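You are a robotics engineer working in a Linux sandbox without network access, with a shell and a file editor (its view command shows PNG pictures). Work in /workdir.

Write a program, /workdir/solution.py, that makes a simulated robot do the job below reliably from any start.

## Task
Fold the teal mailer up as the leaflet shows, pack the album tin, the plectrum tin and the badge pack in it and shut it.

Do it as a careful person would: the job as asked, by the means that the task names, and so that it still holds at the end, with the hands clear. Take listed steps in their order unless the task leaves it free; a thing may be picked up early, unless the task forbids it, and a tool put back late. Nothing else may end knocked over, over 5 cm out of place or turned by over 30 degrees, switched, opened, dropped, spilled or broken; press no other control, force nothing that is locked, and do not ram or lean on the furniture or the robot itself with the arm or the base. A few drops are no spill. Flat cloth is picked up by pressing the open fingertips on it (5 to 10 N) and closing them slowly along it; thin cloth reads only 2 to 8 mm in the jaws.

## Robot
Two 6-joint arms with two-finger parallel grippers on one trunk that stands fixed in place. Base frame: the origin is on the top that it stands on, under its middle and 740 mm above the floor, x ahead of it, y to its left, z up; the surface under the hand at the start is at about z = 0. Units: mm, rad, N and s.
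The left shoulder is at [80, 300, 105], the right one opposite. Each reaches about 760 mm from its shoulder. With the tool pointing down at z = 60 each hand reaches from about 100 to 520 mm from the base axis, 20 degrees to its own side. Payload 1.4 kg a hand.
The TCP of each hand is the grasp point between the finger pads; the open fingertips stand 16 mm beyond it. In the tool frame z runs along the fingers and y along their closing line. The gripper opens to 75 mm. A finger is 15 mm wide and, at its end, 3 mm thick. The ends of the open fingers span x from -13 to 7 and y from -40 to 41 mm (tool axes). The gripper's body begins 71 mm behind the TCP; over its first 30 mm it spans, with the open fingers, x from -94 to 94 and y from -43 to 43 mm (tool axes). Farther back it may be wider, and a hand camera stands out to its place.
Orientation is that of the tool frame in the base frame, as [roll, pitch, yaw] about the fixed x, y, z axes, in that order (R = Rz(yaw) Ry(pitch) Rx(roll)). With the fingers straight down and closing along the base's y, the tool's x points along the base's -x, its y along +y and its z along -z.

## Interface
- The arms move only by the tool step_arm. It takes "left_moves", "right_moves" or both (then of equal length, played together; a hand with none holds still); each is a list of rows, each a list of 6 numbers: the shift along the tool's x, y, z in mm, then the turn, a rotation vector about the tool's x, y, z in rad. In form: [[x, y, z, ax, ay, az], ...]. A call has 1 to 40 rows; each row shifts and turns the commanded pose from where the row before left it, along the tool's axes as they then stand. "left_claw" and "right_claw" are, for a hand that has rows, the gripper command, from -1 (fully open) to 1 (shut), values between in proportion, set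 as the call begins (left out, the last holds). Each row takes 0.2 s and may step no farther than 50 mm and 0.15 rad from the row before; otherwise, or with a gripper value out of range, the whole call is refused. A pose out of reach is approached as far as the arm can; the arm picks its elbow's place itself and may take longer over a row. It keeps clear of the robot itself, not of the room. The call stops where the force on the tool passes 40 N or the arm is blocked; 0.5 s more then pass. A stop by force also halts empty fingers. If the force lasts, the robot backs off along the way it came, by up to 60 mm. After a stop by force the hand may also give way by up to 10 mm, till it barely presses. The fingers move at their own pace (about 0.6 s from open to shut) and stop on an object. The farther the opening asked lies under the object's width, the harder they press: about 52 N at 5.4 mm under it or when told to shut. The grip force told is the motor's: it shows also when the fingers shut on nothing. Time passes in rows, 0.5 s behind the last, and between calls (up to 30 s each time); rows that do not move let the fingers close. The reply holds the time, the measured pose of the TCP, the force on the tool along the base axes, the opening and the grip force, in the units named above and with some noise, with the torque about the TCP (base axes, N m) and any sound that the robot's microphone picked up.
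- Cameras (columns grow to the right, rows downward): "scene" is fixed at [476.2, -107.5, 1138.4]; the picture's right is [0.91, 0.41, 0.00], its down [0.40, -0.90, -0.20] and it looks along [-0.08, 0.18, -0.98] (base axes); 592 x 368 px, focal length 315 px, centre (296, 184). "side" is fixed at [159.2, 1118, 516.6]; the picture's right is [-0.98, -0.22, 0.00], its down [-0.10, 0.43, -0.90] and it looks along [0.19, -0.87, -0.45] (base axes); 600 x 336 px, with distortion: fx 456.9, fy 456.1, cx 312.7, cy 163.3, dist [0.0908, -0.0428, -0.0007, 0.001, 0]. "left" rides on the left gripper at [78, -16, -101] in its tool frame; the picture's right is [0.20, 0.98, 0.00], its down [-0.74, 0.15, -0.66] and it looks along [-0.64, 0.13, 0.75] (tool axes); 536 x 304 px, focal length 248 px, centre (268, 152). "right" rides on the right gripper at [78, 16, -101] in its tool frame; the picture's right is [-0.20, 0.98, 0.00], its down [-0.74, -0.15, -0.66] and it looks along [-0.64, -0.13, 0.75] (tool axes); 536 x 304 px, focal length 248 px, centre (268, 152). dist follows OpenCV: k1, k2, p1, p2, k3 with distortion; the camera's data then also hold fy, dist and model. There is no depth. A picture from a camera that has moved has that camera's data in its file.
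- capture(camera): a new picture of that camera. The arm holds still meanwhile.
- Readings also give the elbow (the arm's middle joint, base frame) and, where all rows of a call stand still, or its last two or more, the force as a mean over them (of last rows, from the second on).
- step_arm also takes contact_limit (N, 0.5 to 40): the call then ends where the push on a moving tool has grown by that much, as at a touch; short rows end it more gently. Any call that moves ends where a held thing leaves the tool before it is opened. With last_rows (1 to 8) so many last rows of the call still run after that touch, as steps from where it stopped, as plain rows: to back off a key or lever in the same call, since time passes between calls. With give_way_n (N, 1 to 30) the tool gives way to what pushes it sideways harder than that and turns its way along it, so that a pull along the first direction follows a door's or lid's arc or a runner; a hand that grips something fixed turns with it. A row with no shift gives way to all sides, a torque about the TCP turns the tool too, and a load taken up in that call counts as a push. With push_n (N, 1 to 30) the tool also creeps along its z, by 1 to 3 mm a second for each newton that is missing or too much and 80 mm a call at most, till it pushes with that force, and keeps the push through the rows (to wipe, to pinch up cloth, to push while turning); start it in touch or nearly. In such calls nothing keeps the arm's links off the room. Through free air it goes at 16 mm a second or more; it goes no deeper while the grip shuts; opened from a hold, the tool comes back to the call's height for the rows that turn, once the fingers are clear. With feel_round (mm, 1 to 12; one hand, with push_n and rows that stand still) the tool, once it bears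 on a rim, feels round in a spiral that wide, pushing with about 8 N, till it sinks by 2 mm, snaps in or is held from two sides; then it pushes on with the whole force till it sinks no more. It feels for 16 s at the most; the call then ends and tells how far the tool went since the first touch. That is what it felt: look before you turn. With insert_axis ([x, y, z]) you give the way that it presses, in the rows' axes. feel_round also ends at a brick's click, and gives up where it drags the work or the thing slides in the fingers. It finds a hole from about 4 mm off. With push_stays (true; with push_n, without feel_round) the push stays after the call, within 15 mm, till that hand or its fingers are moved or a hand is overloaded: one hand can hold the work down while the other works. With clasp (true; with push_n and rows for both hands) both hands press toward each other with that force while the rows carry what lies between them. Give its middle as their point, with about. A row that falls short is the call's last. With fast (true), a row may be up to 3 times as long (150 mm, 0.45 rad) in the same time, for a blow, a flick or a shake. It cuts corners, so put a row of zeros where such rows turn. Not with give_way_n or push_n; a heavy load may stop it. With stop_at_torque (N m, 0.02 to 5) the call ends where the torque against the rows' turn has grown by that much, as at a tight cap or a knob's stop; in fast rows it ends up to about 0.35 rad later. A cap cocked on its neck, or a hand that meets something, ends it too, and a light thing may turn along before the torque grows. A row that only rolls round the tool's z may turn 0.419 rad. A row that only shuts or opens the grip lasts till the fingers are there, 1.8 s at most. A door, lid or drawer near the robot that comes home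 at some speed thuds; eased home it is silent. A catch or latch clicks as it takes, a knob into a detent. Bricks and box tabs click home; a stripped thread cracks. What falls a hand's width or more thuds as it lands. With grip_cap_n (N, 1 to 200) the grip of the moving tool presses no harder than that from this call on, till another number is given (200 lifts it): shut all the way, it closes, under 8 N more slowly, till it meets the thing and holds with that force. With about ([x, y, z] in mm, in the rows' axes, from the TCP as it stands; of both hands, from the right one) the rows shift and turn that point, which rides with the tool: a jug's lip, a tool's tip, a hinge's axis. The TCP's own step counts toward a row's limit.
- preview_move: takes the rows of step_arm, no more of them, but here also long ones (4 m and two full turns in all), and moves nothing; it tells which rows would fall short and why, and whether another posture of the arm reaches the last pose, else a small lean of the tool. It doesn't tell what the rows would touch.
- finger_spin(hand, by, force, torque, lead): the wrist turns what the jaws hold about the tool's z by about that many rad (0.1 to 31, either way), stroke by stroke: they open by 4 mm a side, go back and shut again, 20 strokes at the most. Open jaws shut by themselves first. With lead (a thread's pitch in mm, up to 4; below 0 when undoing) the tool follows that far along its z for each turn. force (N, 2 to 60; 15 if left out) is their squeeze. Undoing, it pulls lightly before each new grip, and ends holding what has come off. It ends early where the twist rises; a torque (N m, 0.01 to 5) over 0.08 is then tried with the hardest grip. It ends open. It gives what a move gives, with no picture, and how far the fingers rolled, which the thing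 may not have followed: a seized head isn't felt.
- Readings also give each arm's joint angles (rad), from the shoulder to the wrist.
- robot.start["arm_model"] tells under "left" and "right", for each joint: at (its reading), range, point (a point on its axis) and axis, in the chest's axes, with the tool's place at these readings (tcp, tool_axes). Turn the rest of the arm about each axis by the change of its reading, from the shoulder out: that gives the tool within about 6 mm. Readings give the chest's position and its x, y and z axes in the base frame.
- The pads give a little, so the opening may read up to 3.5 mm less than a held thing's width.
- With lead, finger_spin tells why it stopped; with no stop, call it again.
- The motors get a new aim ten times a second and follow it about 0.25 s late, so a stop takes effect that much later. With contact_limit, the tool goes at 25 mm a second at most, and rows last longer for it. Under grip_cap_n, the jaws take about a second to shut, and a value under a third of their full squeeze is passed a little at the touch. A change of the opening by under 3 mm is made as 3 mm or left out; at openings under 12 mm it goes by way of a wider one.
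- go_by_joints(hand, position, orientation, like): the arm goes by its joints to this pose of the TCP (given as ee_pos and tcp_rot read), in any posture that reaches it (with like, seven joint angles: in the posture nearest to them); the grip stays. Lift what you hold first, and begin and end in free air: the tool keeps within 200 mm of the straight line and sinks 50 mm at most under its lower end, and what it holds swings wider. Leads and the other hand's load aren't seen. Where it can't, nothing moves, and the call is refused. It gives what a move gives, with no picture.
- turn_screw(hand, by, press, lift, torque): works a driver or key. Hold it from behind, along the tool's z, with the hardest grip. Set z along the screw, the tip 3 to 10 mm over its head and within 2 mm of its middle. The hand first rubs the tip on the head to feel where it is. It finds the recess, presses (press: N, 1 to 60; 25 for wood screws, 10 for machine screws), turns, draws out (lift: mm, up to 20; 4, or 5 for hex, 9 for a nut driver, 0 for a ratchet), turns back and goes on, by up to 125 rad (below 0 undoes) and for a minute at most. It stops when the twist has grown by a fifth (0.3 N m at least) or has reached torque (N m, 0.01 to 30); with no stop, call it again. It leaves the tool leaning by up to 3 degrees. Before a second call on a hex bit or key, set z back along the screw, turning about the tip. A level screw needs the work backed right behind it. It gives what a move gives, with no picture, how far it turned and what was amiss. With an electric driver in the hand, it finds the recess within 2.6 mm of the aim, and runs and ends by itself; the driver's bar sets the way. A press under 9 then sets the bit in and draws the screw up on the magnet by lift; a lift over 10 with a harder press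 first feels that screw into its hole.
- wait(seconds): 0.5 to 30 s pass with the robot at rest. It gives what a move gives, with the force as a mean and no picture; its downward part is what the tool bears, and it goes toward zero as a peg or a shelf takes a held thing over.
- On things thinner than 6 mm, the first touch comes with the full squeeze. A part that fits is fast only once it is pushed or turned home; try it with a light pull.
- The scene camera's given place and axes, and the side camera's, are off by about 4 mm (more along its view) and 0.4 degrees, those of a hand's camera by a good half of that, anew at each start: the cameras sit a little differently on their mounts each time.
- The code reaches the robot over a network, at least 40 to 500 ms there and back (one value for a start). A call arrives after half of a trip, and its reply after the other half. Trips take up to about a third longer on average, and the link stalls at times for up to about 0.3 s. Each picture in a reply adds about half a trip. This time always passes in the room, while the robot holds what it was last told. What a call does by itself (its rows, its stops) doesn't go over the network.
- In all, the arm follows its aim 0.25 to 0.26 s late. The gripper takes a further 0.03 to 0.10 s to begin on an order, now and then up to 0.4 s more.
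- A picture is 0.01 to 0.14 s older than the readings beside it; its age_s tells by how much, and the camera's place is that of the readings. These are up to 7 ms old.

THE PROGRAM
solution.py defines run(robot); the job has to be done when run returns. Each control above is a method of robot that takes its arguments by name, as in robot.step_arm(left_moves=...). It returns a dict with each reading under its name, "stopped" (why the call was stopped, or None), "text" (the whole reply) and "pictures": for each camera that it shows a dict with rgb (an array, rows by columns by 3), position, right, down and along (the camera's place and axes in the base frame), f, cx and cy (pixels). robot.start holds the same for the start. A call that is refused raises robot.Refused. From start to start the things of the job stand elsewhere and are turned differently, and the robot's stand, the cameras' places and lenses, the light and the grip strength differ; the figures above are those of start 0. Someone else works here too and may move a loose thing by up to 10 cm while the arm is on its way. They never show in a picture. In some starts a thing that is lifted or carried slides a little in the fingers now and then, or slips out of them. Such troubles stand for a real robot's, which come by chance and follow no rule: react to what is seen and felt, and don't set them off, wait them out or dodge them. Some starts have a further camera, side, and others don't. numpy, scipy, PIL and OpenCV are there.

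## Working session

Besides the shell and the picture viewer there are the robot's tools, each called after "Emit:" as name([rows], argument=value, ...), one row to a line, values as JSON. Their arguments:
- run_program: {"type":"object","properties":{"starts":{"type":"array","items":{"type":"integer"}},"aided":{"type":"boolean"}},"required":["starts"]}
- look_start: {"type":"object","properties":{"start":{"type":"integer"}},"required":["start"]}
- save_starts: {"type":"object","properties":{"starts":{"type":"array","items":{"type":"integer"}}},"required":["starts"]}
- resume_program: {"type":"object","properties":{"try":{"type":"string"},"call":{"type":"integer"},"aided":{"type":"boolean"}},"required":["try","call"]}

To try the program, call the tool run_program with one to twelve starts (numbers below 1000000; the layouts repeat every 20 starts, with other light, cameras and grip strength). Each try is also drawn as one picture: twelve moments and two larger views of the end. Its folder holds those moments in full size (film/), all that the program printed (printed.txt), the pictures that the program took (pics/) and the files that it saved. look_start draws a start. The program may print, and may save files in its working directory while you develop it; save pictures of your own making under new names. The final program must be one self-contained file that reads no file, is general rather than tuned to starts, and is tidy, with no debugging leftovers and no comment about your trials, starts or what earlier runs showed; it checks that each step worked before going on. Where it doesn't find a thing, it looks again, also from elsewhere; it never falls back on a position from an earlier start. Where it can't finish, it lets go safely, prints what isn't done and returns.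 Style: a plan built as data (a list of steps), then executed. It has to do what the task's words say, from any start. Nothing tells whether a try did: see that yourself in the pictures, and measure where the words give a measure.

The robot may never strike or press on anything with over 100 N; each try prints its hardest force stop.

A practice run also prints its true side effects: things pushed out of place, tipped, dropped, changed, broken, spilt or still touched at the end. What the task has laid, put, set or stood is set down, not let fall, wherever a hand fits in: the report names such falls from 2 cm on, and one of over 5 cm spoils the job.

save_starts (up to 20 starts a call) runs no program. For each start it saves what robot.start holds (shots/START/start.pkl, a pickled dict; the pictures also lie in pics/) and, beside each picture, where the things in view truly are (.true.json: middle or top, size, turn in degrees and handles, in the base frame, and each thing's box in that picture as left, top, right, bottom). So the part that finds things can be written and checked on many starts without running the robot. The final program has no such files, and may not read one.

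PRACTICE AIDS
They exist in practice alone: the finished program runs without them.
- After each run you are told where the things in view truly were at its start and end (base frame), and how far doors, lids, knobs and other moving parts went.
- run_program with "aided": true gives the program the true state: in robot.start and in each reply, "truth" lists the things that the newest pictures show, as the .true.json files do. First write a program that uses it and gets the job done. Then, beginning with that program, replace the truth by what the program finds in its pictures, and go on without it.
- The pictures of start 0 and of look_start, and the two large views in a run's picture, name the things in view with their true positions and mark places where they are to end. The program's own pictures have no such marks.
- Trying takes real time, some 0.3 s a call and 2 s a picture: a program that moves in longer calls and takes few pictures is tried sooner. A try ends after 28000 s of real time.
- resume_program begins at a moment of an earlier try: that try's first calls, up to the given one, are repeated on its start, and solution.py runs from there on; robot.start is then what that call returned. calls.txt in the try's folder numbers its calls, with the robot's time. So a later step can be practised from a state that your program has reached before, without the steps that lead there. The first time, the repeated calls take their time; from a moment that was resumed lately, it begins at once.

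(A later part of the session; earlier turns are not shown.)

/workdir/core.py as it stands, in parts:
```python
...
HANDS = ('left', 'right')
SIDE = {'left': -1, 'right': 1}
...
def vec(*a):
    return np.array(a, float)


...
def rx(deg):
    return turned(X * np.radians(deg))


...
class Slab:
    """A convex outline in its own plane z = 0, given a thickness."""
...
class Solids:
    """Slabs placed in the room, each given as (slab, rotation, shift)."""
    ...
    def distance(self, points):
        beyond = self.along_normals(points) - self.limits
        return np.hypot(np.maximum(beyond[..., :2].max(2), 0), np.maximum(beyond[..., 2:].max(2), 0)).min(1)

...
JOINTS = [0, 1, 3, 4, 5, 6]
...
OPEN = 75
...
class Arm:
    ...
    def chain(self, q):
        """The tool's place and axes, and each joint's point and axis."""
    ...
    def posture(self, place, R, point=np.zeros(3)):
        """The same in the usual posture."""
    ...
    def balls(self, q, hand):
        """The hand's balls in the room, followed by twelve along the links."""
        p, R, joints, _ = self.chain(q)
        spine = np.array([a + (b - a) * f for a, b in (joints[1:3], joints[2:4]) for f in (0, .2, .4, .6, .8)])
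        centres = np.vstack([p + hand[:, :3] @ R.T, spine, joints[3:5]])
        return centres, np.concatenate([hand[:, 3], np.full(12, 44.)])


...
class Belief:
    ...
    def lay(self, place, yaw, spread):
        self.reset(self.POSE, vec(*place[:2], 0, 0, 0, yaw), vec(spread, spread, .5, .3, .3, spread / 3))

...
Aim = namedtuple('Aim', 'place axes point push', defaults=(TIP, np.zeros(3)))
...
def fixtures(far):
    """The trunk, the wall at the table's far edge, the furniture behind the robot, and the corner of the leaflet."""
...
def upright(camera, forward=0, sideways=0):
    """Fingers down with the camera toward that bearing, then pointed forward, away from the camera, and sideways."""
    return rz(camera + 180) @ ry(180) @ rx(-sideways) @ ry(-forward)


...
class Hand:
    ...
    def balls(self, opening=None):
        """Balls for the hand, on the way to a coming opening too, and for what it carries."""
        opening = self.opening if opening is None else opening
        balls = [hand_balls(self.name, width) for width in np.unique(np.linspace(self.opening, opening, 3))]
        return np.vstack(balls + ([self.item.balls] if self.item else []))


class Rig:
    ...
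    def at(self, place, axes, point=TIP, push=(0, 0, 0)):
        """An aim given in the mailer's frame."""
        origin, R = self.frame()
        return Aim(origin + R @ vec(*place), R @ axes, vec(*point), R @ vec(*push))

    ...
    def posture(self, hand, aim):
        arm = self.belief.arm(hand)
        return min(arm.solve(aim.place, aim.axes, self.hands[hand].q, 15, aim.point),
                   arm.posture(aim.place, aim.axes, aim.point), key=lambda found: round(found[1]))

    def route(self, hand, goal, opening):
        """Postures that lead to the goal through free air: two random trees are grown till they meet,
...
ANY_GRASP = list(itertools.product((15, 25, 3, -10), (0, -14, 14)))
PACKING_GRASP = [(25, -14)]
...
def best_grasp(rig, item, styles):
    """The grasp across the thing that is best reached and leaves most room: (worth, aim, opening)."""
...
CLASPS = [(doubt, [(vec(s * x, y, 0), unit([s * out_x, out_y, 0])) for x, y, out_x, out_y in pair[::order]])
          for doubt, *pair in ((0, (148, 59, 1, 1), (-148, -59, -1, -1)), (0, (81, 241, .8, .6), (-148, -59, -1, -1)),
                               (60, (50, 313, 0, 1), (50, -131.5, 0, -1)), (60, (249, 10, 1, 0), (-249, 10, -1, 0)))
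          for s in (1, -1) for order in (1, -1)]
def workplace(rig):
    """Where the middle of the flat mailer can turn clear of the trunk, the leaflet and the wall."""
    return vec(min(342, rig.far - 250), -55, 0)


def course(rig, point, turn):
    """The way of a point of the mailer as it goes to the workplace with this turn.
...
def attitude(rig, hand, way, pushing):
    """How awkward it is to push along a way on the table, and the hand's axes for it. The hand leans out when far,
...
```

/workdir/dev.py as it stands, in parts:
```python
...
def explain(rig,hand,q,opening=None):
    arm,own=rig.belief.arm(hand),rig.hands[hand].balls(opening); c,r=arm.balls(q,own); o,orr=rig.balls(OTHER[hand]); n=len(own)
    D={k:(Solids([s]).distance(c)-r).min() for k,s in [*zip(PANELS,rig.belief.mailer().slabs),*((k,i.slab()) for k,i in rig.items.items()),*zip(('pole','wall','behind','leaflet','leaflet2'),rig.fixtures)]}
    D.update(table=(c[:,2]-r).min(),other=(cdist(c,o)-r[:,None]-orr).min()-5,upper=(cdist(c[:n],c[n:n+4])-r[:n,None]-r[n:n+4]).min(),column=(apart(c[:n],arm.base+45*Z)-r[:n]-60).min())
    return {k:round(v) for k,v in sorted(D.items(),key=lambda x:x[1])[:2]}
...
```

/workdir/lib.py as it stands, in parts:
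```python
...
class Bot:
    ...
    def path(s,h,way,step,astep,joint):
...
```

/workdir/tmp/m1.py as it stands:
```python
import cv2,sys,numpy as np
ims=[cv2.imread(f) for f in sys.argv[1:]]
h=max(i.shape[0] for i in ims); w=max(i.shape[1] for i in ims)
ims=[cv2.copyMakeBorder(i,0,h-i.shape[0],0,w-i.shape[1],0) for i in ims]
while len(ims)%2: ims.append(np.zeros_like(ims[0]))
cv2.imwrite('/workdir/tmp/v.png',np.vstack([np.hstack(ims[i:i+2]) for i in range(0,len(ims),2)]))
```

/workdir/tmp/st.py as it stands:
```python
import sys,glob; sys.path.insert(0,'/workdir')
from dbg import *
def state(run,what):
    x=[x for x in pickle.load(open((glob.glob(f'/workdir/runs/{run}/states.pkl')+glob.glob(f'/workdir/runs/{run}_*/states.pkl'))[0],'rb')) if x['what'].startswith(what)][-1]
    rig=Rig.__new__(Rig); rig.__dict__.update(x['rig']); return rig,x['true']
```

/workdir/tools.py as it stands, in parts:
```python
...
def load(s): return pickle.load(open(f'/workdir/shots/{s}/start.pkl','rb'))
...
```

```bash
cd /workdir; cat > tmp/c74.py <<'E'
import sys; sys.path.insert(0,'/workdir/tmp')
from st import *
import dev, core
from core import *
rig,true=state('066_start74','slide')
rig.belief.lay(vec(218,66,0),155,3)
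for h in HANDS:
    home = Aim(vec(265, -443 * SIDE[h], 150), upright(180 - 35 * SIDE[h], 10))
    rig.hands[h].q=rig.posture(h,home)[0]
    ja=np.array(rig.readings[h+'_joint angles']); ja[JOINTS]=rig.hands[h].q; rig.readings[h+'_joint angles']=ja
print(rig.far, workplace(rig))
for doubt,clasp in CLASPS:
    ways = [course(rig, corner + 20 * out, 0) for corner, out in clasp]
    c0=doubt+2 * max(110 - (ways[0] - ways[1])[:, 1].min(), 0)
    s=[round(attitude(rig,h,w,o-w)[0]) for h,w,o in zip(HANDS,ways,ways[::-1])] if c0<600 else None
    print([c[:2].tolist() for c,o in clasp],round(c0),s,[w[[0,-1],:2].round().tolist() for w in ways])
E
python tmp/c74.py
```

```text
680.0 [342. -55.   0.]
[[148.0, 59.0], [-148.0, -59.0]] 211 [500, 57] [[[40.0, 68.0], [186.0, -6.0]], [[396.0, 64.0], [542.0, -10.0]]]
[[-148.0, -59.0], [148.0, 59.0]] 229 [62, 500] [[[396.0, 64.0], [542.0, -10.0]], [[40.0, 68.0], [186.0, -6.0]]]
[[-148.0, 59.0], [148.0, -59.0]] 759 None [[[334.0, -69.0], [480.0, -143.0]], [[102.0, 201.0], [248.0, 127.0]]]
[[148.0, -59.0], [-148.0, 59.0]] 0 [465, 1] [[[102.0, 201.0], [248.0, 127.0]], [[334.0, -69.0], [480.0, -143.0]]]
[[81.0, 241.0], [-148.0, -59.0]] 592 [530, 57] [[[23.0, -122.0], [169.0, -196.0]], [[396.0, 64.0], [542.0, -10.0]]]
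[[-148.0, -59.0], [81.0, 241.0]] 0 [62, 2471] [[[396.0, 64.0], [542.0, -10.0]], [[23.0, -122.0], [169.0, -196.0]]]
[[-81.0, 241.0], [148.0, -59.0]] 1030 None [[[199.0, -204.0], [345.0, -278.0]], [[102.0, 201.0], [248.0, 127.0]]]
[[148.0, -59.0], [-81.0, 241.0]] 0 [465, 5] [[[102.0, 201.0], [248.0, 127.0]], [[199.0, -204.0], [345.0, -278.0]]]
[[50.0, 313.0], [50.0, -131.5]] 1158 None [[[32.0, -215.0], [178.0, -289.0]], [[237.0, 224.0], [383.0, 151.0]]]
[[50.0, -131.5], [50.0, 313.0]] 60 [6, 1409] [[[237.0, 224.0], [383.0, 151.0]], [[32.0, -215.0], [178.0, -289.0]]]
[[-50.0, 313.0], [-50.0, -131.5]] 1158 None [[[123.0, -257.0], [269.0, -331.0]], [[327.0, 182.0], [473.0, 108.0]]]
[[-50.0, -131.5], [-50.0, 313.0]] 60 [3, 501] [[[327.0, 182.0], [473.0, 108.0]], [[123.0, -257.0], [269.0, -331.0]]]
[[249.0, 10.0], [-249.0, 10.0]] 60 [396, 61] [[[-30.0, 171.0], [116.0, 97.0]], [[458.0, -57.0], [604.0, -131.0]]]
[[-249.0, 10.0], [249.0, 10.0]] 735 None [[[458.0, -57.0], [604.0, -131.0]], [[-30.0, 171.0], [116.0, 97.0]]]
[[-249.0, 10.0], [249.0, 10.0]] 735 None [[[458.0, -57.0], [604.0, -131.0]], [[-30.0, 171.0], [116.0, 97.0]]]
[[249.0, 10.0], [-249.0, 10.0]] 60 [396, 61] [[[-30.0, 171.0], [116.0, 97.0]], [[458.0, -57.0], [604.0, -131.0]]]
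```

```bash
cd /workdir && ./L 066_start68 22 52 | cut -c1-170; ./L 066_start68 330 356 | cut -c1-200; grep -h "leaf" runs/066_start68/log.txt | cut -c1-220; grep -c leaf runs/066_start*/log.txt
```

```text
22 pick>grip  r[-33,-226,4] e[0,-1,0] F[0,1,3] w42.8/53 
23 pick  r[-33,-226,44] e[0,-1,-2] F[0,1,-3] 
25 put_in_row>travel  r[123,-604,42] e[-2,-2,-1] F[-3,3,-2] 
26 put_in_row>set_down  r[124,-604,5] e[-2,-2,0] F[3,-1,3] 
27 set_down>grip  r[124,-603,5] e[-2,-1,0] F[0,0,2] w57.0/0 
28 put_in_row  r[93,-598,89] e[-1,0,-2] F[4,-2,1] 
31 take_aim>travel  r[-57,-355,90] e[-1,1,0] F[4,0,1] w75.0/0 
33 pick  r[-35,-376,3] e[-2,0,-1] F[-1,1,2] w67.9/0 
34 pick>grip  r[-36,-375,2] e[-2,0,-2] F[-1,1,2] w47.1/53 
35 pick  r[-37,-376,43] e[-3,0,-3] F[0,0,-2] 
37 put_in_row>travel  r[21,-586,39] e[-3,1,-3] F[-4,2,-1] 
38 put_in_row>set_down  r[23,-587,2] e[-2,0,-1] F[1,1,3] 
39 set_down>grip  r[22,-587,2] e[-2,0,-1] F[-1,0,0] w60.1/0 
40 put_in_row  r[-8,-583,86] e[-2,0,-3] F[-1,2,-4] 
43 take_aim>travel  r[-199,-286,90] e[0,2,0] F[1,2,2] w75.0/0 
45 pick  r[-172,-298,3] e[0,0,-1] F[-1,0,2] w75.0/0 
46 pick>grip  r[-172,-297,3] e[0,0,-1] F[-2,1,2] w54.9/53 
47 pick  r[-172,-297,44] e[0,0,-2] F[0,0,-4] 
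49 put_in_row>travel  r[-86,-571,37] e[-3,1,-5] F[0,0,0] 
50 put_in_row>set_down  r[-85,-572,3] e[-2,0,-1] F[1,1,4] 
51 set_down>grip  r[-85,-572,2] e[-2,0,-1] F[0,0,2] w67.9/0 
52 put_in_row  r[-115,-567,89] e[-1,0,-1] F[-1,2,-4] 
331   LOOK right d[1,3,-0.1]
333 locate>travel  r[355,-85,130] e[-1,-2,0] F[-1,-1,-3] w75.0/0 B=89
335 take_aim>travel  r[376,-118,89] e[1,-1,0] F[2,1,2] w75.0/0 
337 pick  r[373,-67,16] e[-1,0,12] F[3,-3,19] w75.0/0 
338 pick  r[371,-69,71] e[-2,-2,-3] F[-1,-1,-3] 
339    TIGHT right {'behind': -24, 'upper': -1} [ 157. -365.  103.]
340 !! Trying to pack the album tin: there is no room for the right hand.
344   LOOK right d[0,3,-0.2]
345    TIGHT right {'behind': -22, 'upper': 1} [ 156. -365.  103.]
346 !! Trying to pack the album tin: there is no room for the right hand.
350   LOOK right d[0,3,-0.2]
351    TIGHT right {'behind': -20, 'upper': 2} [ 155. -366.  103.]
352 !! Trying to pack the album tin: there is no room for the right hand.
352 ## END t=609 cpu=62 F=89 B=89 T=18 lFE=90 lBE=90 lWg=-4 lO=90 lW=80 lI=99 rFE=90 rBE=90 rO=90 rW=80 rI=99 @319,-49,0,-91
159 fold_back  l[-31,238,7] e[3,6,-2] F[5,8,-0] NEAR:lJ5-leaf4 B=4 L=7 T=39 @331,-106,0,-2 the left forearm leant on something, up to 4 N
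206 sweep_finger  l[-72,79,22] e[-16,15,-3] F[-5,-4,2] NEAR:lpalm-leaf5 B=91 lBE=53 lWg=-2 @324,-57,0,-95
runs/066_start61/log.txt:1
runs/066_start68/log.txt:2
runs/066_start69/log.txt:1
runs/066_start70/log.txt:1
runs/066_start72/log.txt:1
runs/066_start73/log.txt:1
runs/066_start74/log.txt:0
runs/066_start75/log.txt:1
runs/066_start76/log.txt:1
runs/066_start77/log.txt:1
runs/066_start78/log.txt:1
runs/066_start79/log.txt:1
```

View /workdir/runs/066_start68/film.png

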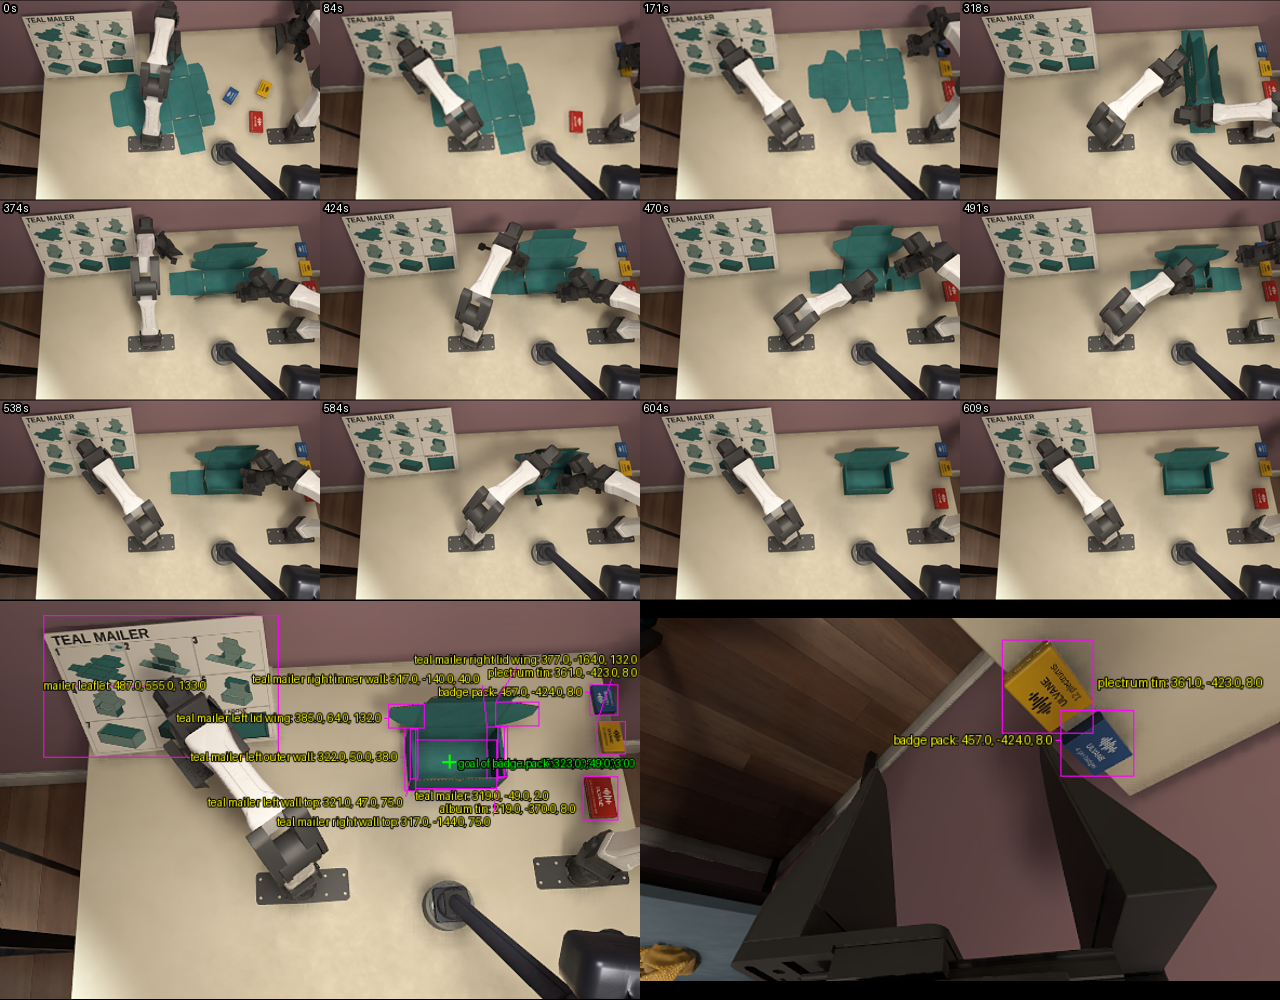

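```bash
cd /workdir && sed -n 36,98p src/b_arm.py; ./L 066_start68 152 166 | cut -c1-220; grep -h "leant" runs/06[4-6]_start*/log.txt | cut -c1-220; grep -h "leaf" runs/066_start{61,69,70,72,73}/log.txt | cut -c1-160; cat runs/066_start68/printed.txt | tail -20 | cut -c1-300
```

```text
        """The same arm with its six joints' zeros, its base's place and its base's axes off."""
        arm, turn = copy.copy(self), turned(errors[9:12])
        arm.zero, arm.axes, arm.tool = self.zero - errors[:6], self.axes @ turn.T, turn @ self.tool
        arm.points, arm.tcp = ((p - self.base) @ turn.T + self.base + errors[6:9] for p in (self.points, self.tcp))
        return arm

    def chain(self, q):
        """The tool's place and axes, and each joint's point and axis."""
        R, t, points, axes = np.eye(3), np.zeros(3), [], []
        for point, axis, change in zip(self.points, self.axes, q - self.zero):
            points.append(R @ point + t)
            axes.append(R @ axis)
            step = turned(axis * change)
            t, R = t + R @ (point - step @ point), R @ step
        return R @ self.tcp + t, R @ self.tool, np.array(points), np.array(axes)

    def pose(self, q):
        return self.chain(q)[:2]

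    def jacobian(self, q, point):
        _, _, points, axes = self.chain(q)
        return np.vstack([np.cross(axes, point - points).T, axes.T])

    def solve(self, place, R, q, rounds=40, point=np.zeros(3)):
        """Joint angles that give the tool these axes and bring its point to place, sought from q on, and by how
        many mm the hand misses that. At a joint's end the axes give way rather than the place."""
        low, high = self.range[:, 0] + .05, self.range[:, 1] - .05
        for _ in range(rounds):
            p0, R0, points, axes = self.chain(q)
            shift, turn = place - p0 - R0 @ point, cv2.Rodrigues(R @ R0.T)[0][:, 0]
            miss = np.hypot(np.linalg.norm(shift), 200 * np.linalg.norm(turn))
            if miss < .2:
                break
            J, error = np.vstack([np.cross(axes, p0 + R0 @ point - points).T, 70 * axes.T]), np.r_[shift, 70 * turn]
            step = J.T @ np.linalg.solve(J @ J.T + 25 * np.eye(6), error)
            if (held := (q <= low) & (step < 0) | (q >= high) & (step > 0)).any():
                J[:, held] = 0
                step = J.T @ np.linalg.solve(J @ J.T + 25 * np.eye(6), error)
            if np.abs(step).max() < 1e-4:
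                break
            q = np.clip(q + step * min(1, .5 / np.abs(step).max()), low, high)
        return q, miss

    def posture(self, place, R, point=np.zeros(3)):
        """The same in the usual posture."""
        bearing = np.arctan2(*(place - self.base)[1::-1])
        camera = np.radians(wrap(np.degrees(np.arctan2(R[1, 0], R[0, 0]) - bearing) + 180))
        tries = []
        for roll in (np.clip(camera, -1.5, 1.5), -np.clip(camera, -1.5, 1.5), 0):
            tries.append(self.solve(place, R, np.r_[-bearing, self.zero[1:5], roll], 25, point))
            if tries[-1][1] < .5:
                break
        return min(tries, key=lambda found: found[1])

    def margin(self, q):
        return min((q - self.range[:, 0]).min(), (self.range[:, 1] - q).min())

    def balls(self, q, hand):
        """The hand's balls in the room, followed by twelve along the links."""
        p, R, joints, _ = self.chain(q)
        spine = np.array([a + (b - a) * f for a, b in (joints[1:3], joints[2:4]) for f in (0, .2, .4, .6, .8)])
        centres = np.vstack([p + hand[:, :3] @ R.T, spine, joints[3:5]])
        return centres, np.concatenate([hand[:, 3], np.full(12, 44.)])
152 approach>travel  r[-147,12,37] e[0,-2,-3] F[1,-3,0] w0.0/39 
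154   LOOK right d[-1,4,0.4]
155 hold_down  r[-150,14,0] e[-4,-1,-3] F[0,-2,16] 
156 approach>travel  l[-33,341,34] e[2,1,-1] F[0,0,0] w0.0/41 
158   LOOK left d[-1,3,0.4]
159 fold_back  l[-31,238,7] e[3,6,-2] F[5,8,0] NEAR:lJ5-leaf4 B=4 L=7 T=39 @331,-106,0,-2 the left forearm leant on something, up to 4 N
160 fold_back  l[-38,36,179] e[-4,5,-3] F[-5,6,-3] B=91 L=9 T=19
161 fold_back  l[-32,54,81] e[2,-9,20] F[0,2,4] L=2
162 fold_back  l[-36,17,46] e[-1,0,4] F[-4,5,2] B=129
163 fold_back  l[-37,8,28] e[-3,1,1] F[-2,7,21] GAP-11 NEAR:lcam-rpalm5 B=148 lBE=-24 rBE=-24
164 fold_back  l[-39,8,18] e[-5,3,-6] F[-1,6,23] GAP-8 NEAR:lcam-rpalm3 F=76 B=151 L=0 lBE=-37 rBE=-37
165 fold_back  l[-34,161,82] e[0,1,-3] F[-2,-1,-3] NEAR:lcam-rpalm4 B=89 lBE=-18
159 fold_back  l[-31,238,7] e[3,6,-2] F[5,8,-0] NEAR:lJ5-leaf4 B=4 L=7 T=39 @331,-106,0,-2 the left forearm leant on something, up to 4 N
421 bend_tuck>travel  r[26,-13,228] e[1,-1,-4] F[1,-2,-3] w75.0/0  the right forearm leant on something, up to 29 N
250 sweep_finger  l[-72,83,26] e[-16,19,1] F[-6,-2,1] NEAR:lpalm-leaf5 B=92 lBE=54 @330,-28,0,-95
208 sweep_finger  l[-59,63,22] e[-3,-1,-3] F[-3,-4,4] NEAR:lpalm-leaf6 B=69 lBE=172 @321,-27,0,-92
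206 sweep_finger  l[-59,62,22] e[-3,-2,-3] F[-1,-5,1] NEAR:lpalm-leaf3 B=70 lBE=172 @325,-26,0,-91
271 sweep_finger  l[-74,80,23] e[-18,16,-2] F[-7,-3,1] NEAR:lpalm-leaf5 lBE=54 @337,-34,0,-95 stops so far: 1, the hardest at 40 N
280 sweep_finger  l[-61,62,22] e[-5,-2,-3] F[-1,-4,1] NEAR:lpalm-leaf4 B=72 lBE=169 @323,-29,0,-92
!340 there is no room for the right hand.
!346 there is no room for the right hand.
!352 there is no room for the right hand.
FAILED pack the album tin
352 F=89 B=89 T=18 lFE=90 lBE=90 lWg=-4 lO=90 lW=80 lI=99 rFE=90 rBE=90 rO=90 rW=80 rI=99 @319,-49,0,-91
```

```bash
cd /workdir && grep -l "leant" runs/06[3-6]_start*/log.txt runs/065*/calls.txt runs/065*/printed.txt; grep -H "leant" runs/06[3-6]_start*/log.txt | cut -c1-250; f=$(grep -l "up to 29 N" runs/06[3-6]_start*/log.txt); r=$(basename $(dirname $f)); ./L $r 412 428 | cut -c1-220; grep "aside" $f
```

```text
runs/063_start41/log.txt
runs/066_start68/log.txt
runs/066_start77/log.txt
runs/063_start41/log.txt:439 inspect>vantage  r[25,-117,161] e[-0,0,-1] F[5,-0,-4]  the right forearm leant on something, up to 21 N
runs/066_start68/log.txt:159 fold_back  l[-31,238,7] e[3,6,-2] F[5,8,-0] NEAR:lJ5-leaf4 B=4 L=7 T=39 @331,-106,0,-2 the left forearm leant on something, up to 4 N
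runs/066_start77/log.txt:421 bend_tuck>travel  r[26,-13,228] e[1,-1,-4] F[1,-2,-3] w75.0/0  the right forearm leant on something, up to 29 N
412   LOOK right d[1,2,-0.7]
413 fold_right_wing  r[82,26,130] e[8,4,-4] F[4,1,2] rWg=103
414 fold_right_wing  l[-59,26,113] e[-1,-2,-4] F[-1,4,1] r[79,-6,92] e[5,1,-2] F[2,3,2] L=37 @308,-25,1,-88
415 fold_right_wing  l[-57,21,112] e[1,-3,-2] F[0,1,1] r[146,-17,116] e[2,0,-3] F[-4,-2,-3] L=41 rWg=88 @308,-28,3,-89
417   LOOK right d[0,1,0.1] L:41/41(72,109/113) T:18/17(42,45/45) rWg:99/88(13,13/13?)
420   LOOK right d[0,1,-0.1] rWg:90/88(16,16/20)
420 ## tuck the flap in t=791 F=89 B=91 L=41 T=17 lFE=90 lBE=90 lWg=172 lO=90 lW=82 lI=98 rFE=90 rBE=90 rWg=88 rO=90 rW=80 rI=99 @308,-28,3,-89 14:20
421 bend_tuck>travel  r[26,-13,228] e[1,-1,-4] F[1,-2,-3] w75.0/0  the right forearm leant on something, up to 29 N
422 bend_tuck  r[32,-20,129] e[7,6,-2] F[2,-4,2] L=44 T=79 @315,-23,0,-87
423 bend_tuck  r[28,-17,129] e[3,3,2] F[2,-3,3] w71.3/2 T=81
424 bend_tuck  r[25,-16,127] e[0,1,3] F[0,2,5] w61.6/1 T=92
425 bend_tuck  r[26,-13,125] e[1,0,3] F[1,1,4] w53.9/3 T=104 @313,-24,0,-87
426 bend_tuck  r[26,-8,123] e[1,1,3] F[1,-1,0] w45.3/3 T=118 stopped in row 2 (right hand): the held thing left the tool; the commanded pose is now the measured one
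427 bend_tuck  r[26,-9,121] e[1,1,1] F[3,-1,4] w46.0/3 
428 bend_tuck  r[26,-5,122] e[1,2,3] F[0,0,1] w39.7/1 T=128 stopped in row 2 (right hand): the held thing left the tool; the commanded pose is now the measured one
17 ## lay the things aside t=45  @310,102,0,-95 far 734.0 13:56
```

```bash
cd /workdir && cat > tmp/c77.py <<'E'
import sys; sys.path.insert(0,'/workdir/tmp')
from st import *
import dev, core
from core import *
np.set_printoptions(suppress=True,precision=2,linewidth=200)
rig,true=state('066_start77','tuck')
finger = vec(0, -OPEN / 2 * np.sign(upright(0)[1, 1]), 16)
aim=rig.at((25, -48, 222), rx(15) @ upright(0, 48), finger)
goal,miss=rig.posture('right',aim)
path=rig.route('right',goal,OPEN)
print(miss,np.array(path))
arm=rig.belief.arm('right'); own=rig.hands['right'].balls(OPEN); n=len(own)
o,orr=rig.balls('left')
print('left joints',rig.belief.arm('left').chain(rig.hands['left'].q)[2].round())
for a,b in zip(path,path[1:]):
  for q in np.linspace(a,b,9):
    c,r=arm.balls(q,own); J=arm.chain(q)[2]
    D=cdist(c[n:],o)-r[n:,None]-orr
    print(q,dev.explain(rig,'right',q,OPEN),'links:',[round((Solids([f]).distance(c[n:])-44).min()) for f in rig.fixtures],round(D.min()),J[2:5].round().tolist())
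E
python tmp/c77.py; ls runs/066_start77/pics | tail -40 | head -20; grep -n "^42[01]" runs/066_start77/calls.txt | cut -c1-300
```

```text
0.02177336749219194 [[ 1.2  -0.77  2.19  1.23  2.11  1.11]
 [ 1.11 -0.81  2.01  1.38  1.87  0.53]
 [ 0.6  -0.26  1.75  0.93  1.   -0.89]]
left joints [[ 54. 298.  63.]
 [ 71. 290. 104.]
 [ 32. 305. 365.]
 [206. 227. 200.]
 [281. 193. 215.]
 [276. 164. 171.]]
[ 1.2  -0.77  2.19  1.23  2.11  1.11] {'behind': 40, 'tuck': 55} links: [104, 582, 40, 547, 661] 279 [[4.0, -449.0, 293.0], [87.0, -230.0, 387.0], [112.0, -166.0, 339.0]]
[ 1.19 -0.77  2.17  1.25  2.08  1.04] {'behind': 38, 'table': 59} links: [108, 582, 38, 551, 665] 285 [[1.0, -449.0, 292.0], [86.0, -234.0, 392.0], [112.0, -170.0, 345.0]]
[ 1.18 -0.78  2.15  1.27  2.05  0.96] {'behind': 36, 'table': 59} links: [111, 582, 36, 555, 670] 291 [[-1.0, -450.0, 291.0], [86.0, -238.0, 398.0], [112.0, -173.0, 351.0]]
[ 1.17 -0.78  2.13  1.29  2.02  0.89] {'behind': 34, 'table': 59} links: [115, 582, 34, 560, 675] 297 [[-3.0, -450.0, 290.0], [84.0, -242.0, 403.0], [112.0, -178.0, 357.0]]
[ 1.15 -0.79  2.1   1.3   1.99  0.82] {'behind': 31, 'table': 59} links: [119, 582, 31, 565, 680] 303 [[-5.0, -450.0, 288.0], [83.0, -247.0, 408.0], [112.0, -182.0, 363.0]]
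[ 1.14 -0.8   2.08  1.32  1.96  0.75] {'behind': 29, 'table': 59} links: [123, 583, 29, 570, 685] 309 [[-7.0, -451.0, 287.0], [82.0, -251.0, 413.0], [111.0, -186.0, 369.0]]
[ 1.13 -0.8   2.06  1.34  1.93  0.68] {'behind': 27, 'table': 59} links: [126, 583, 27, 573, 691] 315 [[-9.0, -451.0, 286.0], [80.0, -256.0, 418.0], [111.0, -191.0, 375.0]]
[ 1.12 -0.81  2.04  1.36  1.9   0.6 ] {'behind': 25, 'table': 59} links: [130, 584, 25, 573, 696] 321 [[-11.0, -451.0, 285.0], [79.0, -260.0, 423.0], [110.0, -195.0, 380.0]]
[ 1.11 -0.81  2.01  1.38  1.87  0.53] {'behind': 23, 'upper': 58} links: [134, 585, 23, 573, 702] 328 [[-14.0, -451.0, 284.0], [77.0, -265.0, 428.0], [109.0, -200.0, 386.0]]
[ 1.11 -0.81  2.01  1.38  1.87  0.53] {'behind': 23, 'upper': 58} links: [134, 585, 23, 573, 702] 328 [[-14.0, -451.0, 284.0], [77.0, -265.0, 428.0], [109.0, -200.0, 386.0]]
[ 1.05 -0.74  1.98  1.32  1.76  0.35] {'behind': 20, 'upper': 55} links: [128, 570, 20, 569, 685] 315 [[-17.0, -435.0, 297.0], [88.0, -250.0, 433.0], [124.0, -187.0, 393.0]]
[ 0.98 -0.68  1.95  1.27  1.65  0.17] {'behind': 19, 'upper': 54} links: [124, 552, 19, 551, 667] 301 [[-18.0, -418.0, 309.0], [101.0, -236.0, 437.0], [142.0, -175.0, 398.0]]
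[ 0.92 -0.61  1.92  1.21  1.54 -0.  ] {'behind': 21, 'tuck': 53} links: [121, 533, 21, 533, 649] 289 [[-17.0, -401.0, 319.0], [116.0, -224.0, 440.0], [161.0, -164.0, 403.0]]
[ 0.86 -0.54  1.88  1.15  1.43 -0.18] {'behind': 25, 'tuck': 33} links: [136, 511, 25, 513, 630] 277 [[-13.0, -384.0, 329.0], [133.0, -212.0, 442.0], [183.0, -155.0, 406.0]]
[ 0.79 -0.47  1.85  1.1   1.32 -0.36] {'tuck': 21, 'behind': 31} links: [154, 488, 31, 493, 612] 267 [[-7.0, -368.0, 338.0], [152.0, -203.0, 443.0], [206.0, -148.0, 408.0]]
[ 0.73 -0.4   1.82  1.04  1.22 -0.54] {'tuck': 21, 'behind': 39} links: [154, 464, 39, 474, 595] 259 [[1.0, -352.0, 346.0], [173.0, -195.0, 442.0], [230.0, -144.0, 409.0]]
[ 0.67 -0.33  1.78  0.99  1.11 -0.71] {'tuck': 19, 'behind': 49} links: [161, 438, 49, 454, 579] 254 [[10.0, -337.0, 352.0], [195.0, -190.0, 440.0], [256.0, -141.0, 409.0]]
[ 0.6  -0.26  1.75  0.93  1.   -0.89] {'tuck': 32, 'right wing': 57} links: [174, 411, 62, 436, 565] 252 [[22.0, -324.0, 358.0], [219.0, -187.0, 437.0], [283.0, -142.0, 407.0]]
419_right.json
419_right.png
420_scene.json
420_scene.png
425_right.json
425_right.png
426_scene.json
426_scene.png
430_left.json
430_left.png
431_scene.json
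431_scene.png
437_right.json
437_right.png
438_scene.json
438_scene.png
442_right.json
442_right.png
443_scene.json
443_scene.png
420:420 791.2 s capture
421:421 796.0 s step_arm
```

```bash
cd /workdir && python tmp/m1.py runs/066_start77/pics/420_scene.png runs/066_start77/pics/426_scene.png runs/066_start77/film/00*.png $(ls runs/063_start41/pics/44[01]_scene.png); ls shots | head -30; python - <<'E'
import json,glob
for s in range(20):
    seen={}
    for f in glob.glob(f'/workdir/shots/{s}/pics/*.true.json'):
        d=json.load(open(f))
        for t in (d if isinstance(d,list) else d.get('things',[])):
            if not t['name'].startswith(('teal','album','plectrum','badge','mailer')): seen[t['name']]={k:v for k,v in t.items() if k in('middle','size','turn','top')}
    print(s,seen)
E
```

```text
0
1
10
11
12
13
14
15
16
17
18
19
2
20
21
22
23
24
25
26
27
28
29
3
30
31
32
33
34
35
0 {}
1 {}
2 {}
3 {}
4 {}
5 {}
6 {}
7 {}
8 {}
9 {}
10 {}
11 {}
12 {}
13 {}
14 {}
15 {}
16 {}
17 {}
18 {}
19 {}
```

View /workdir/tmp/v.png

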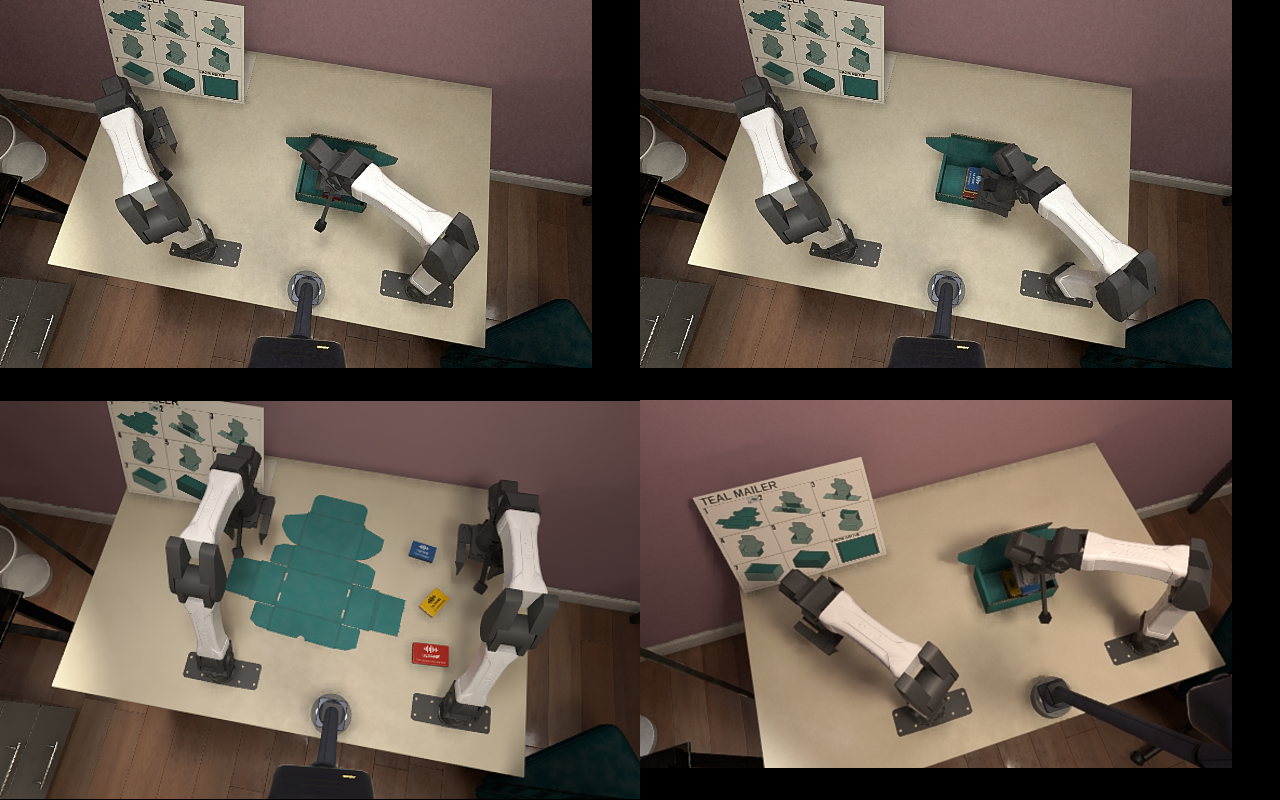

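```bash
cd /workdir && ls shots/17 shots/17/pics shots/1/pics; head -c 600 shots/17/pics/*scene*.true.json; python - <<'E'
import json,glob
for s in range(20):
    seen={}
    for f in glob.glob(f'/workdir/shots/{s}/**/*.true.json',recursive=True)+glob.glob(f'/workdir/shots/{s+20}/**/*.true.json',recursive=True):
        d=json.load(open(f))
        for t in (d if isinstance(d,list) else next(v for v in d.values() if isinstance(v,list))):
            if not t['name'].startswith(('teal','album','plectrum','badge','mailer')): seen[t['name']]=[v for k,v in t.items() if k not in('name','box')]
    print(s,seen)
E
grep -h "behind" runs/06[456]_start*/log.txt | cut -c1-150 | head -30
```

```text
shots/1/pics:
000_left.json
000_left.png
000_left.true.json
000_right.json
000_right.png
000_right.true.json
000_scene.json
000_scene.png
000_scene.true.json
000_side.json
000_side.png
000_side.true.json

shots/17:
pics
start.pkl

shots/17/pics:
000_left.json
000_left.png
000_left.true.json
000_right.json
000_right.png
000_right.true.json
000_scene.json
000_scene.png
000_scene.true.json
000_side.json
000_side.png
000_side.true.json
{"time_s": 0.0, "things": [{"name": "teal mailer", "centre": [310.0, 102.0, 2.0], "size": [196.0, 118.0, 3.0], "yaw": -95.0, "tilt": 0, "foot_top_z": [0.0, 3.0], "box": [264, 183, 343, 256]}, {"name": "album tin", "centre": [199.0, -232.0, 8.0], "size": [95.0, 56.0, 16.0], "yaw": -86.0, "tilt": 0, "foot_top_z": [0.0, 16.0], "box": [396, 152, 432, 188]}, {"name": "teal mailer inside", "top": [314.0, 102.0, 3.0], "size": [152.0, 91.0], "yaw": -95.0}, {"name": "plectrum tin", "centre": [345.0, -228.0, 8.0], "size": [75.0, 48.0, 16.0], "yaw": -33.0, "tilt": 0, "foot_top_z": [0.0, 16.0], "box": [360 {}
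1 {}
2 {}
3 {}
4 {}
5 {}
6 {}
7 {}
8 {}
9 {}
10 {}
11 {}
12 {}
13 {}
14 {}
15 {}
16 {}
17 {}
18 {}
19 {}
85    TIGHT left {'behind': -1, 'pole': 19} [-33. 177.  51.]
87 stroke>travel  l[274,9,35] e[1,-1,-0] F[-0,-0,1] w0.0/0 NEAR:lcam-behind-1  stops so far: 1, the hardest at 40 N
91 stroke  l[274,8,-4] e[1,-2,0] F[1,0,4] r[-272,9,1] e[1,-1,5] F[1,3,8] NEAR:lcam-behind-1  stops so far: 1, the hardest at 40 N
92 stroke  l[264,7,-4] e[9,-3,0] F[7,-2,5] r[-260,9,1] e[-5,-1,-0] F[-7,1,3] NEAR:lJ5-pole3 NEAR:lcam-behind5  stops so far: 1, the hardest at 40 N
315 roll_wall  r[80,-14,70] e[0,-2,-3] F[2,-1,0] NEAR:rfore-behind8 rW=82 rI=12
339    TIGHT right {'behind': -24, 'upper': -1} [ 157. -365.  103.]
345    TIGHT right {'behind': -22, 'upper': 1} [ 156. -365.  103.]
351    TIGHT right {'behind': -20, 'upper': 2} [ 155. -366.  103.]
26 pick>take_aim>travel  r[283,319,91] e[-0,-0,1] F[-3,1,0] w74.9/0 NEAR:rfore-behind8 
37    TIGHT right {'behind': 6, 'upper': 23} [ 144. -200.  105.]
38 pick>take_aim>travel  r[267,176,89] e[0,-1,-1] F[-1,1,2] w74.9/0 NEAR:rfore-behind6 
40 pick  r[253,205,2] e[2,0,-2] F[-1,-1,1] w74.9/0 NEAR:rfore-behind1 
41 pick>grip  r[253,204,1] e[2,-1,-2] F[-0,1,2] w55.0/58 NEAR:rfore-behind10 
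42 pick  r[252,204,46] e[1,-0,-0] F[1,-1,-3] NEAR:rfore-behind2 
44 put_in_row>travel  r[249,494,38] e[4,-2,-2] F[2,-6,-0] NEAR:rfore-behind10 
```

```bash
cd /workdir && python tmp/m1.py shots/17/pics/000_side.png shots/1/pics/000_side.png shots/37/pics/000_side.png shots/21/pics/000_side.png 2>&1 | tail -1; ls shots/*/pics/000_side.png | wc -l; cat shots/17/pics/000_side.json; grep -H "behind" runs/06[456]_start*/log.txt | cut -c1-40 | uniq
```

```text
40
{"position": [73.6, 1493.9, 367.2], "right": [-0.9782, -0.2078, 0.0], "down": [-0.0366, 0.1721, -0.9844], "along": [0.2046, -0.9629, -0.1759], "f": 456.9, "cx": 312.7, "cy": 163.3, "fy": 456.1, "dist": [0.0908, -0.0428, -0.0007, 0.001, 0], "model": "radial", "age_s": 0.089}runs/064_start54/log.txt:85    TIGHT lef
runs/064_start54/log.txt:87 stroke>trave
runs/064_start54/log.txt:91 stroke  l[27
runs/064_start54/log.txt:92 stroke  l[26
runs/064_start55/log.txt:315 roll_wall  
runs/066_start68/log.txt:339    TIGHT ri
runs/066_start68/log.txt:345    TIGHT ri
runs/066_start68/log.txt:351    TIGHT ri
runs/066_start73/log.txt:26 pick>take_ai
runs/066_start73/log.txt:37    TIGHT rig
runs/066_start73/log.txt:38 pick>take_ai
runs/066_start73/log.txt:40 pick  r[253,
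runs/066_start73/log.txt:41 pick>grip  r
runs/066_start73/log.txt:42 pick  r[252,
runs/066_start73/log.txt:44 put_in_row>t
```

View /workdir/tmp/v.png

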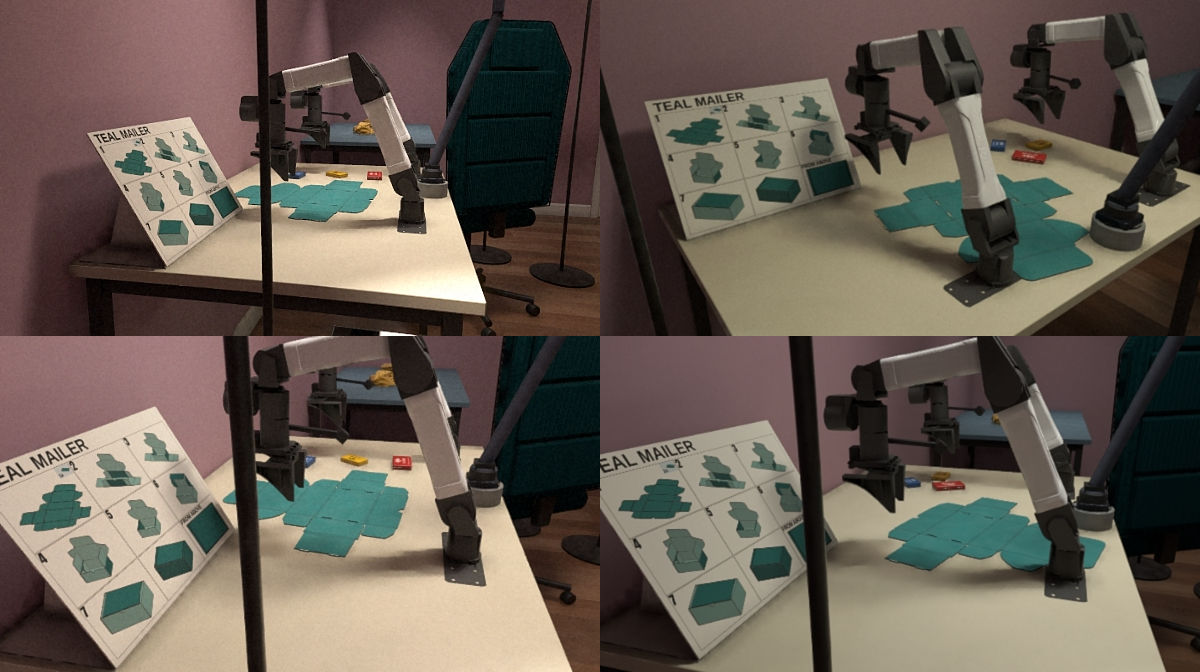

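```bash
cd /workdir && cat > tmp/c68.py <<'E'
import sys; sys.path.insert(0,'/workdir/tmp')
from st import *
import dev, core
from core import *
np.set_printoptions(suppress=True,precision=2,linewidth=200)
rig,true=state('066_start68','pack the album')
rig.fixtures[2]=(Slab([(-58, -900), (-58,-380), (-85, -250), (-150, 900), (-600, 0)],2400),np.eye(3),np.zeros(3))
it=rig.items['album tin']; print(it); rig.items={}
for styles in (PACKING_GRASP,ANY_GRASP):
  for yaw in (0,):
    print('yaw',yaw)
    for y in (-445,-420,-400,-370,-330,-280,-230,-200):
        print(y,' '.join('%5.0f'%best_grasp(rig,it._replace(centre=vec(x,y,8),yaw=yaw) if hasattr(it,'_replace') else it,styles)[0] for x in range(170,321,15)))
print(list(range(170,321,15)))
E
grep -n "class Item\|Item = " -A14 src/*.py | head -30; python tmp/c68.py
```

```text
src/c_view.py:187:class Item:
src/c_view.py-188-    def __init__(self, name, centre, yaw):
src/c_view.py-189-        self.name, self.kind, self.centre, self.yaw = name, KINDS[name], vec(*centre), yaw
src/c_view.py-190-
src/c_view.py-191-    def slab(self):
src/c_view.py-192-        length, width = self.kind.length / 2, self.kind.width / 2
src/c_view.py-193-        return Slab(rect(-length, length, -width, width), THICK), rz(self.yaw), self.centre
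src/c_view.py-194-
src/c_view.py-195-    def corners(self):
src/c_view.py-196-        signs = np.array([(x, y, z) for x in (-.5, .5) for y in (-.5, .5) for z in (-.5, .5)])
src/c_view.py-197-        return signs * (self.kind.length, self.kind.width, THICK) @ rz(self.yaw).T + self.centre
src/c_view.py-198-
src/c_view.py-199-
src/c_view.py-200-def spot(view, name, rests_at=0, paleness=1):
src/c_view.py-201-    """The thing as this view shows it, lying flat at that height, or None. Glare may make it paler."""
<core.Item object at 0x7f504df297f0>
yaw 0
-445    15    15    15    15    15    15    15    15    15    15    15
-420    15    15    15    15    15    15    15    15    15    15    15
-400    15    15    15    15    15    15    15    15    15    15    15
-370    15    15    15    15    15    15    15    15    15    15    15
-330    15    15    15    15    15    15    15    15    15    15    15
-280    15    15    15    15    15    15    15    15    15    15    15
-230    15    15    15    15    15    15    15    15    15    15    15
-200    15    15    15    15    15    15    15    15    15    15    15
yaw 0
-445    15    15    15    15    15    15    15    15    15    15    15
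-420    15    15    15    15    15    15    15    15    15    15    15
-400    15    15    15    15    15    15    15    15    15    15    15
-370    15    15    15    15    15    15    15    15    15    15    15
-330    15    15    15    15    15    15    15    15    15    15    15
-280    15    15    15    15    15    15    15    15    15    15    15
-230    15    15    15    15    15    15    15    15    15    15    15
-200    15    15    15    15    15    15    15    15    15    15    15
[170, 185, 200, 215, 230, 245, 260, 275, 290, 305, 320]
```

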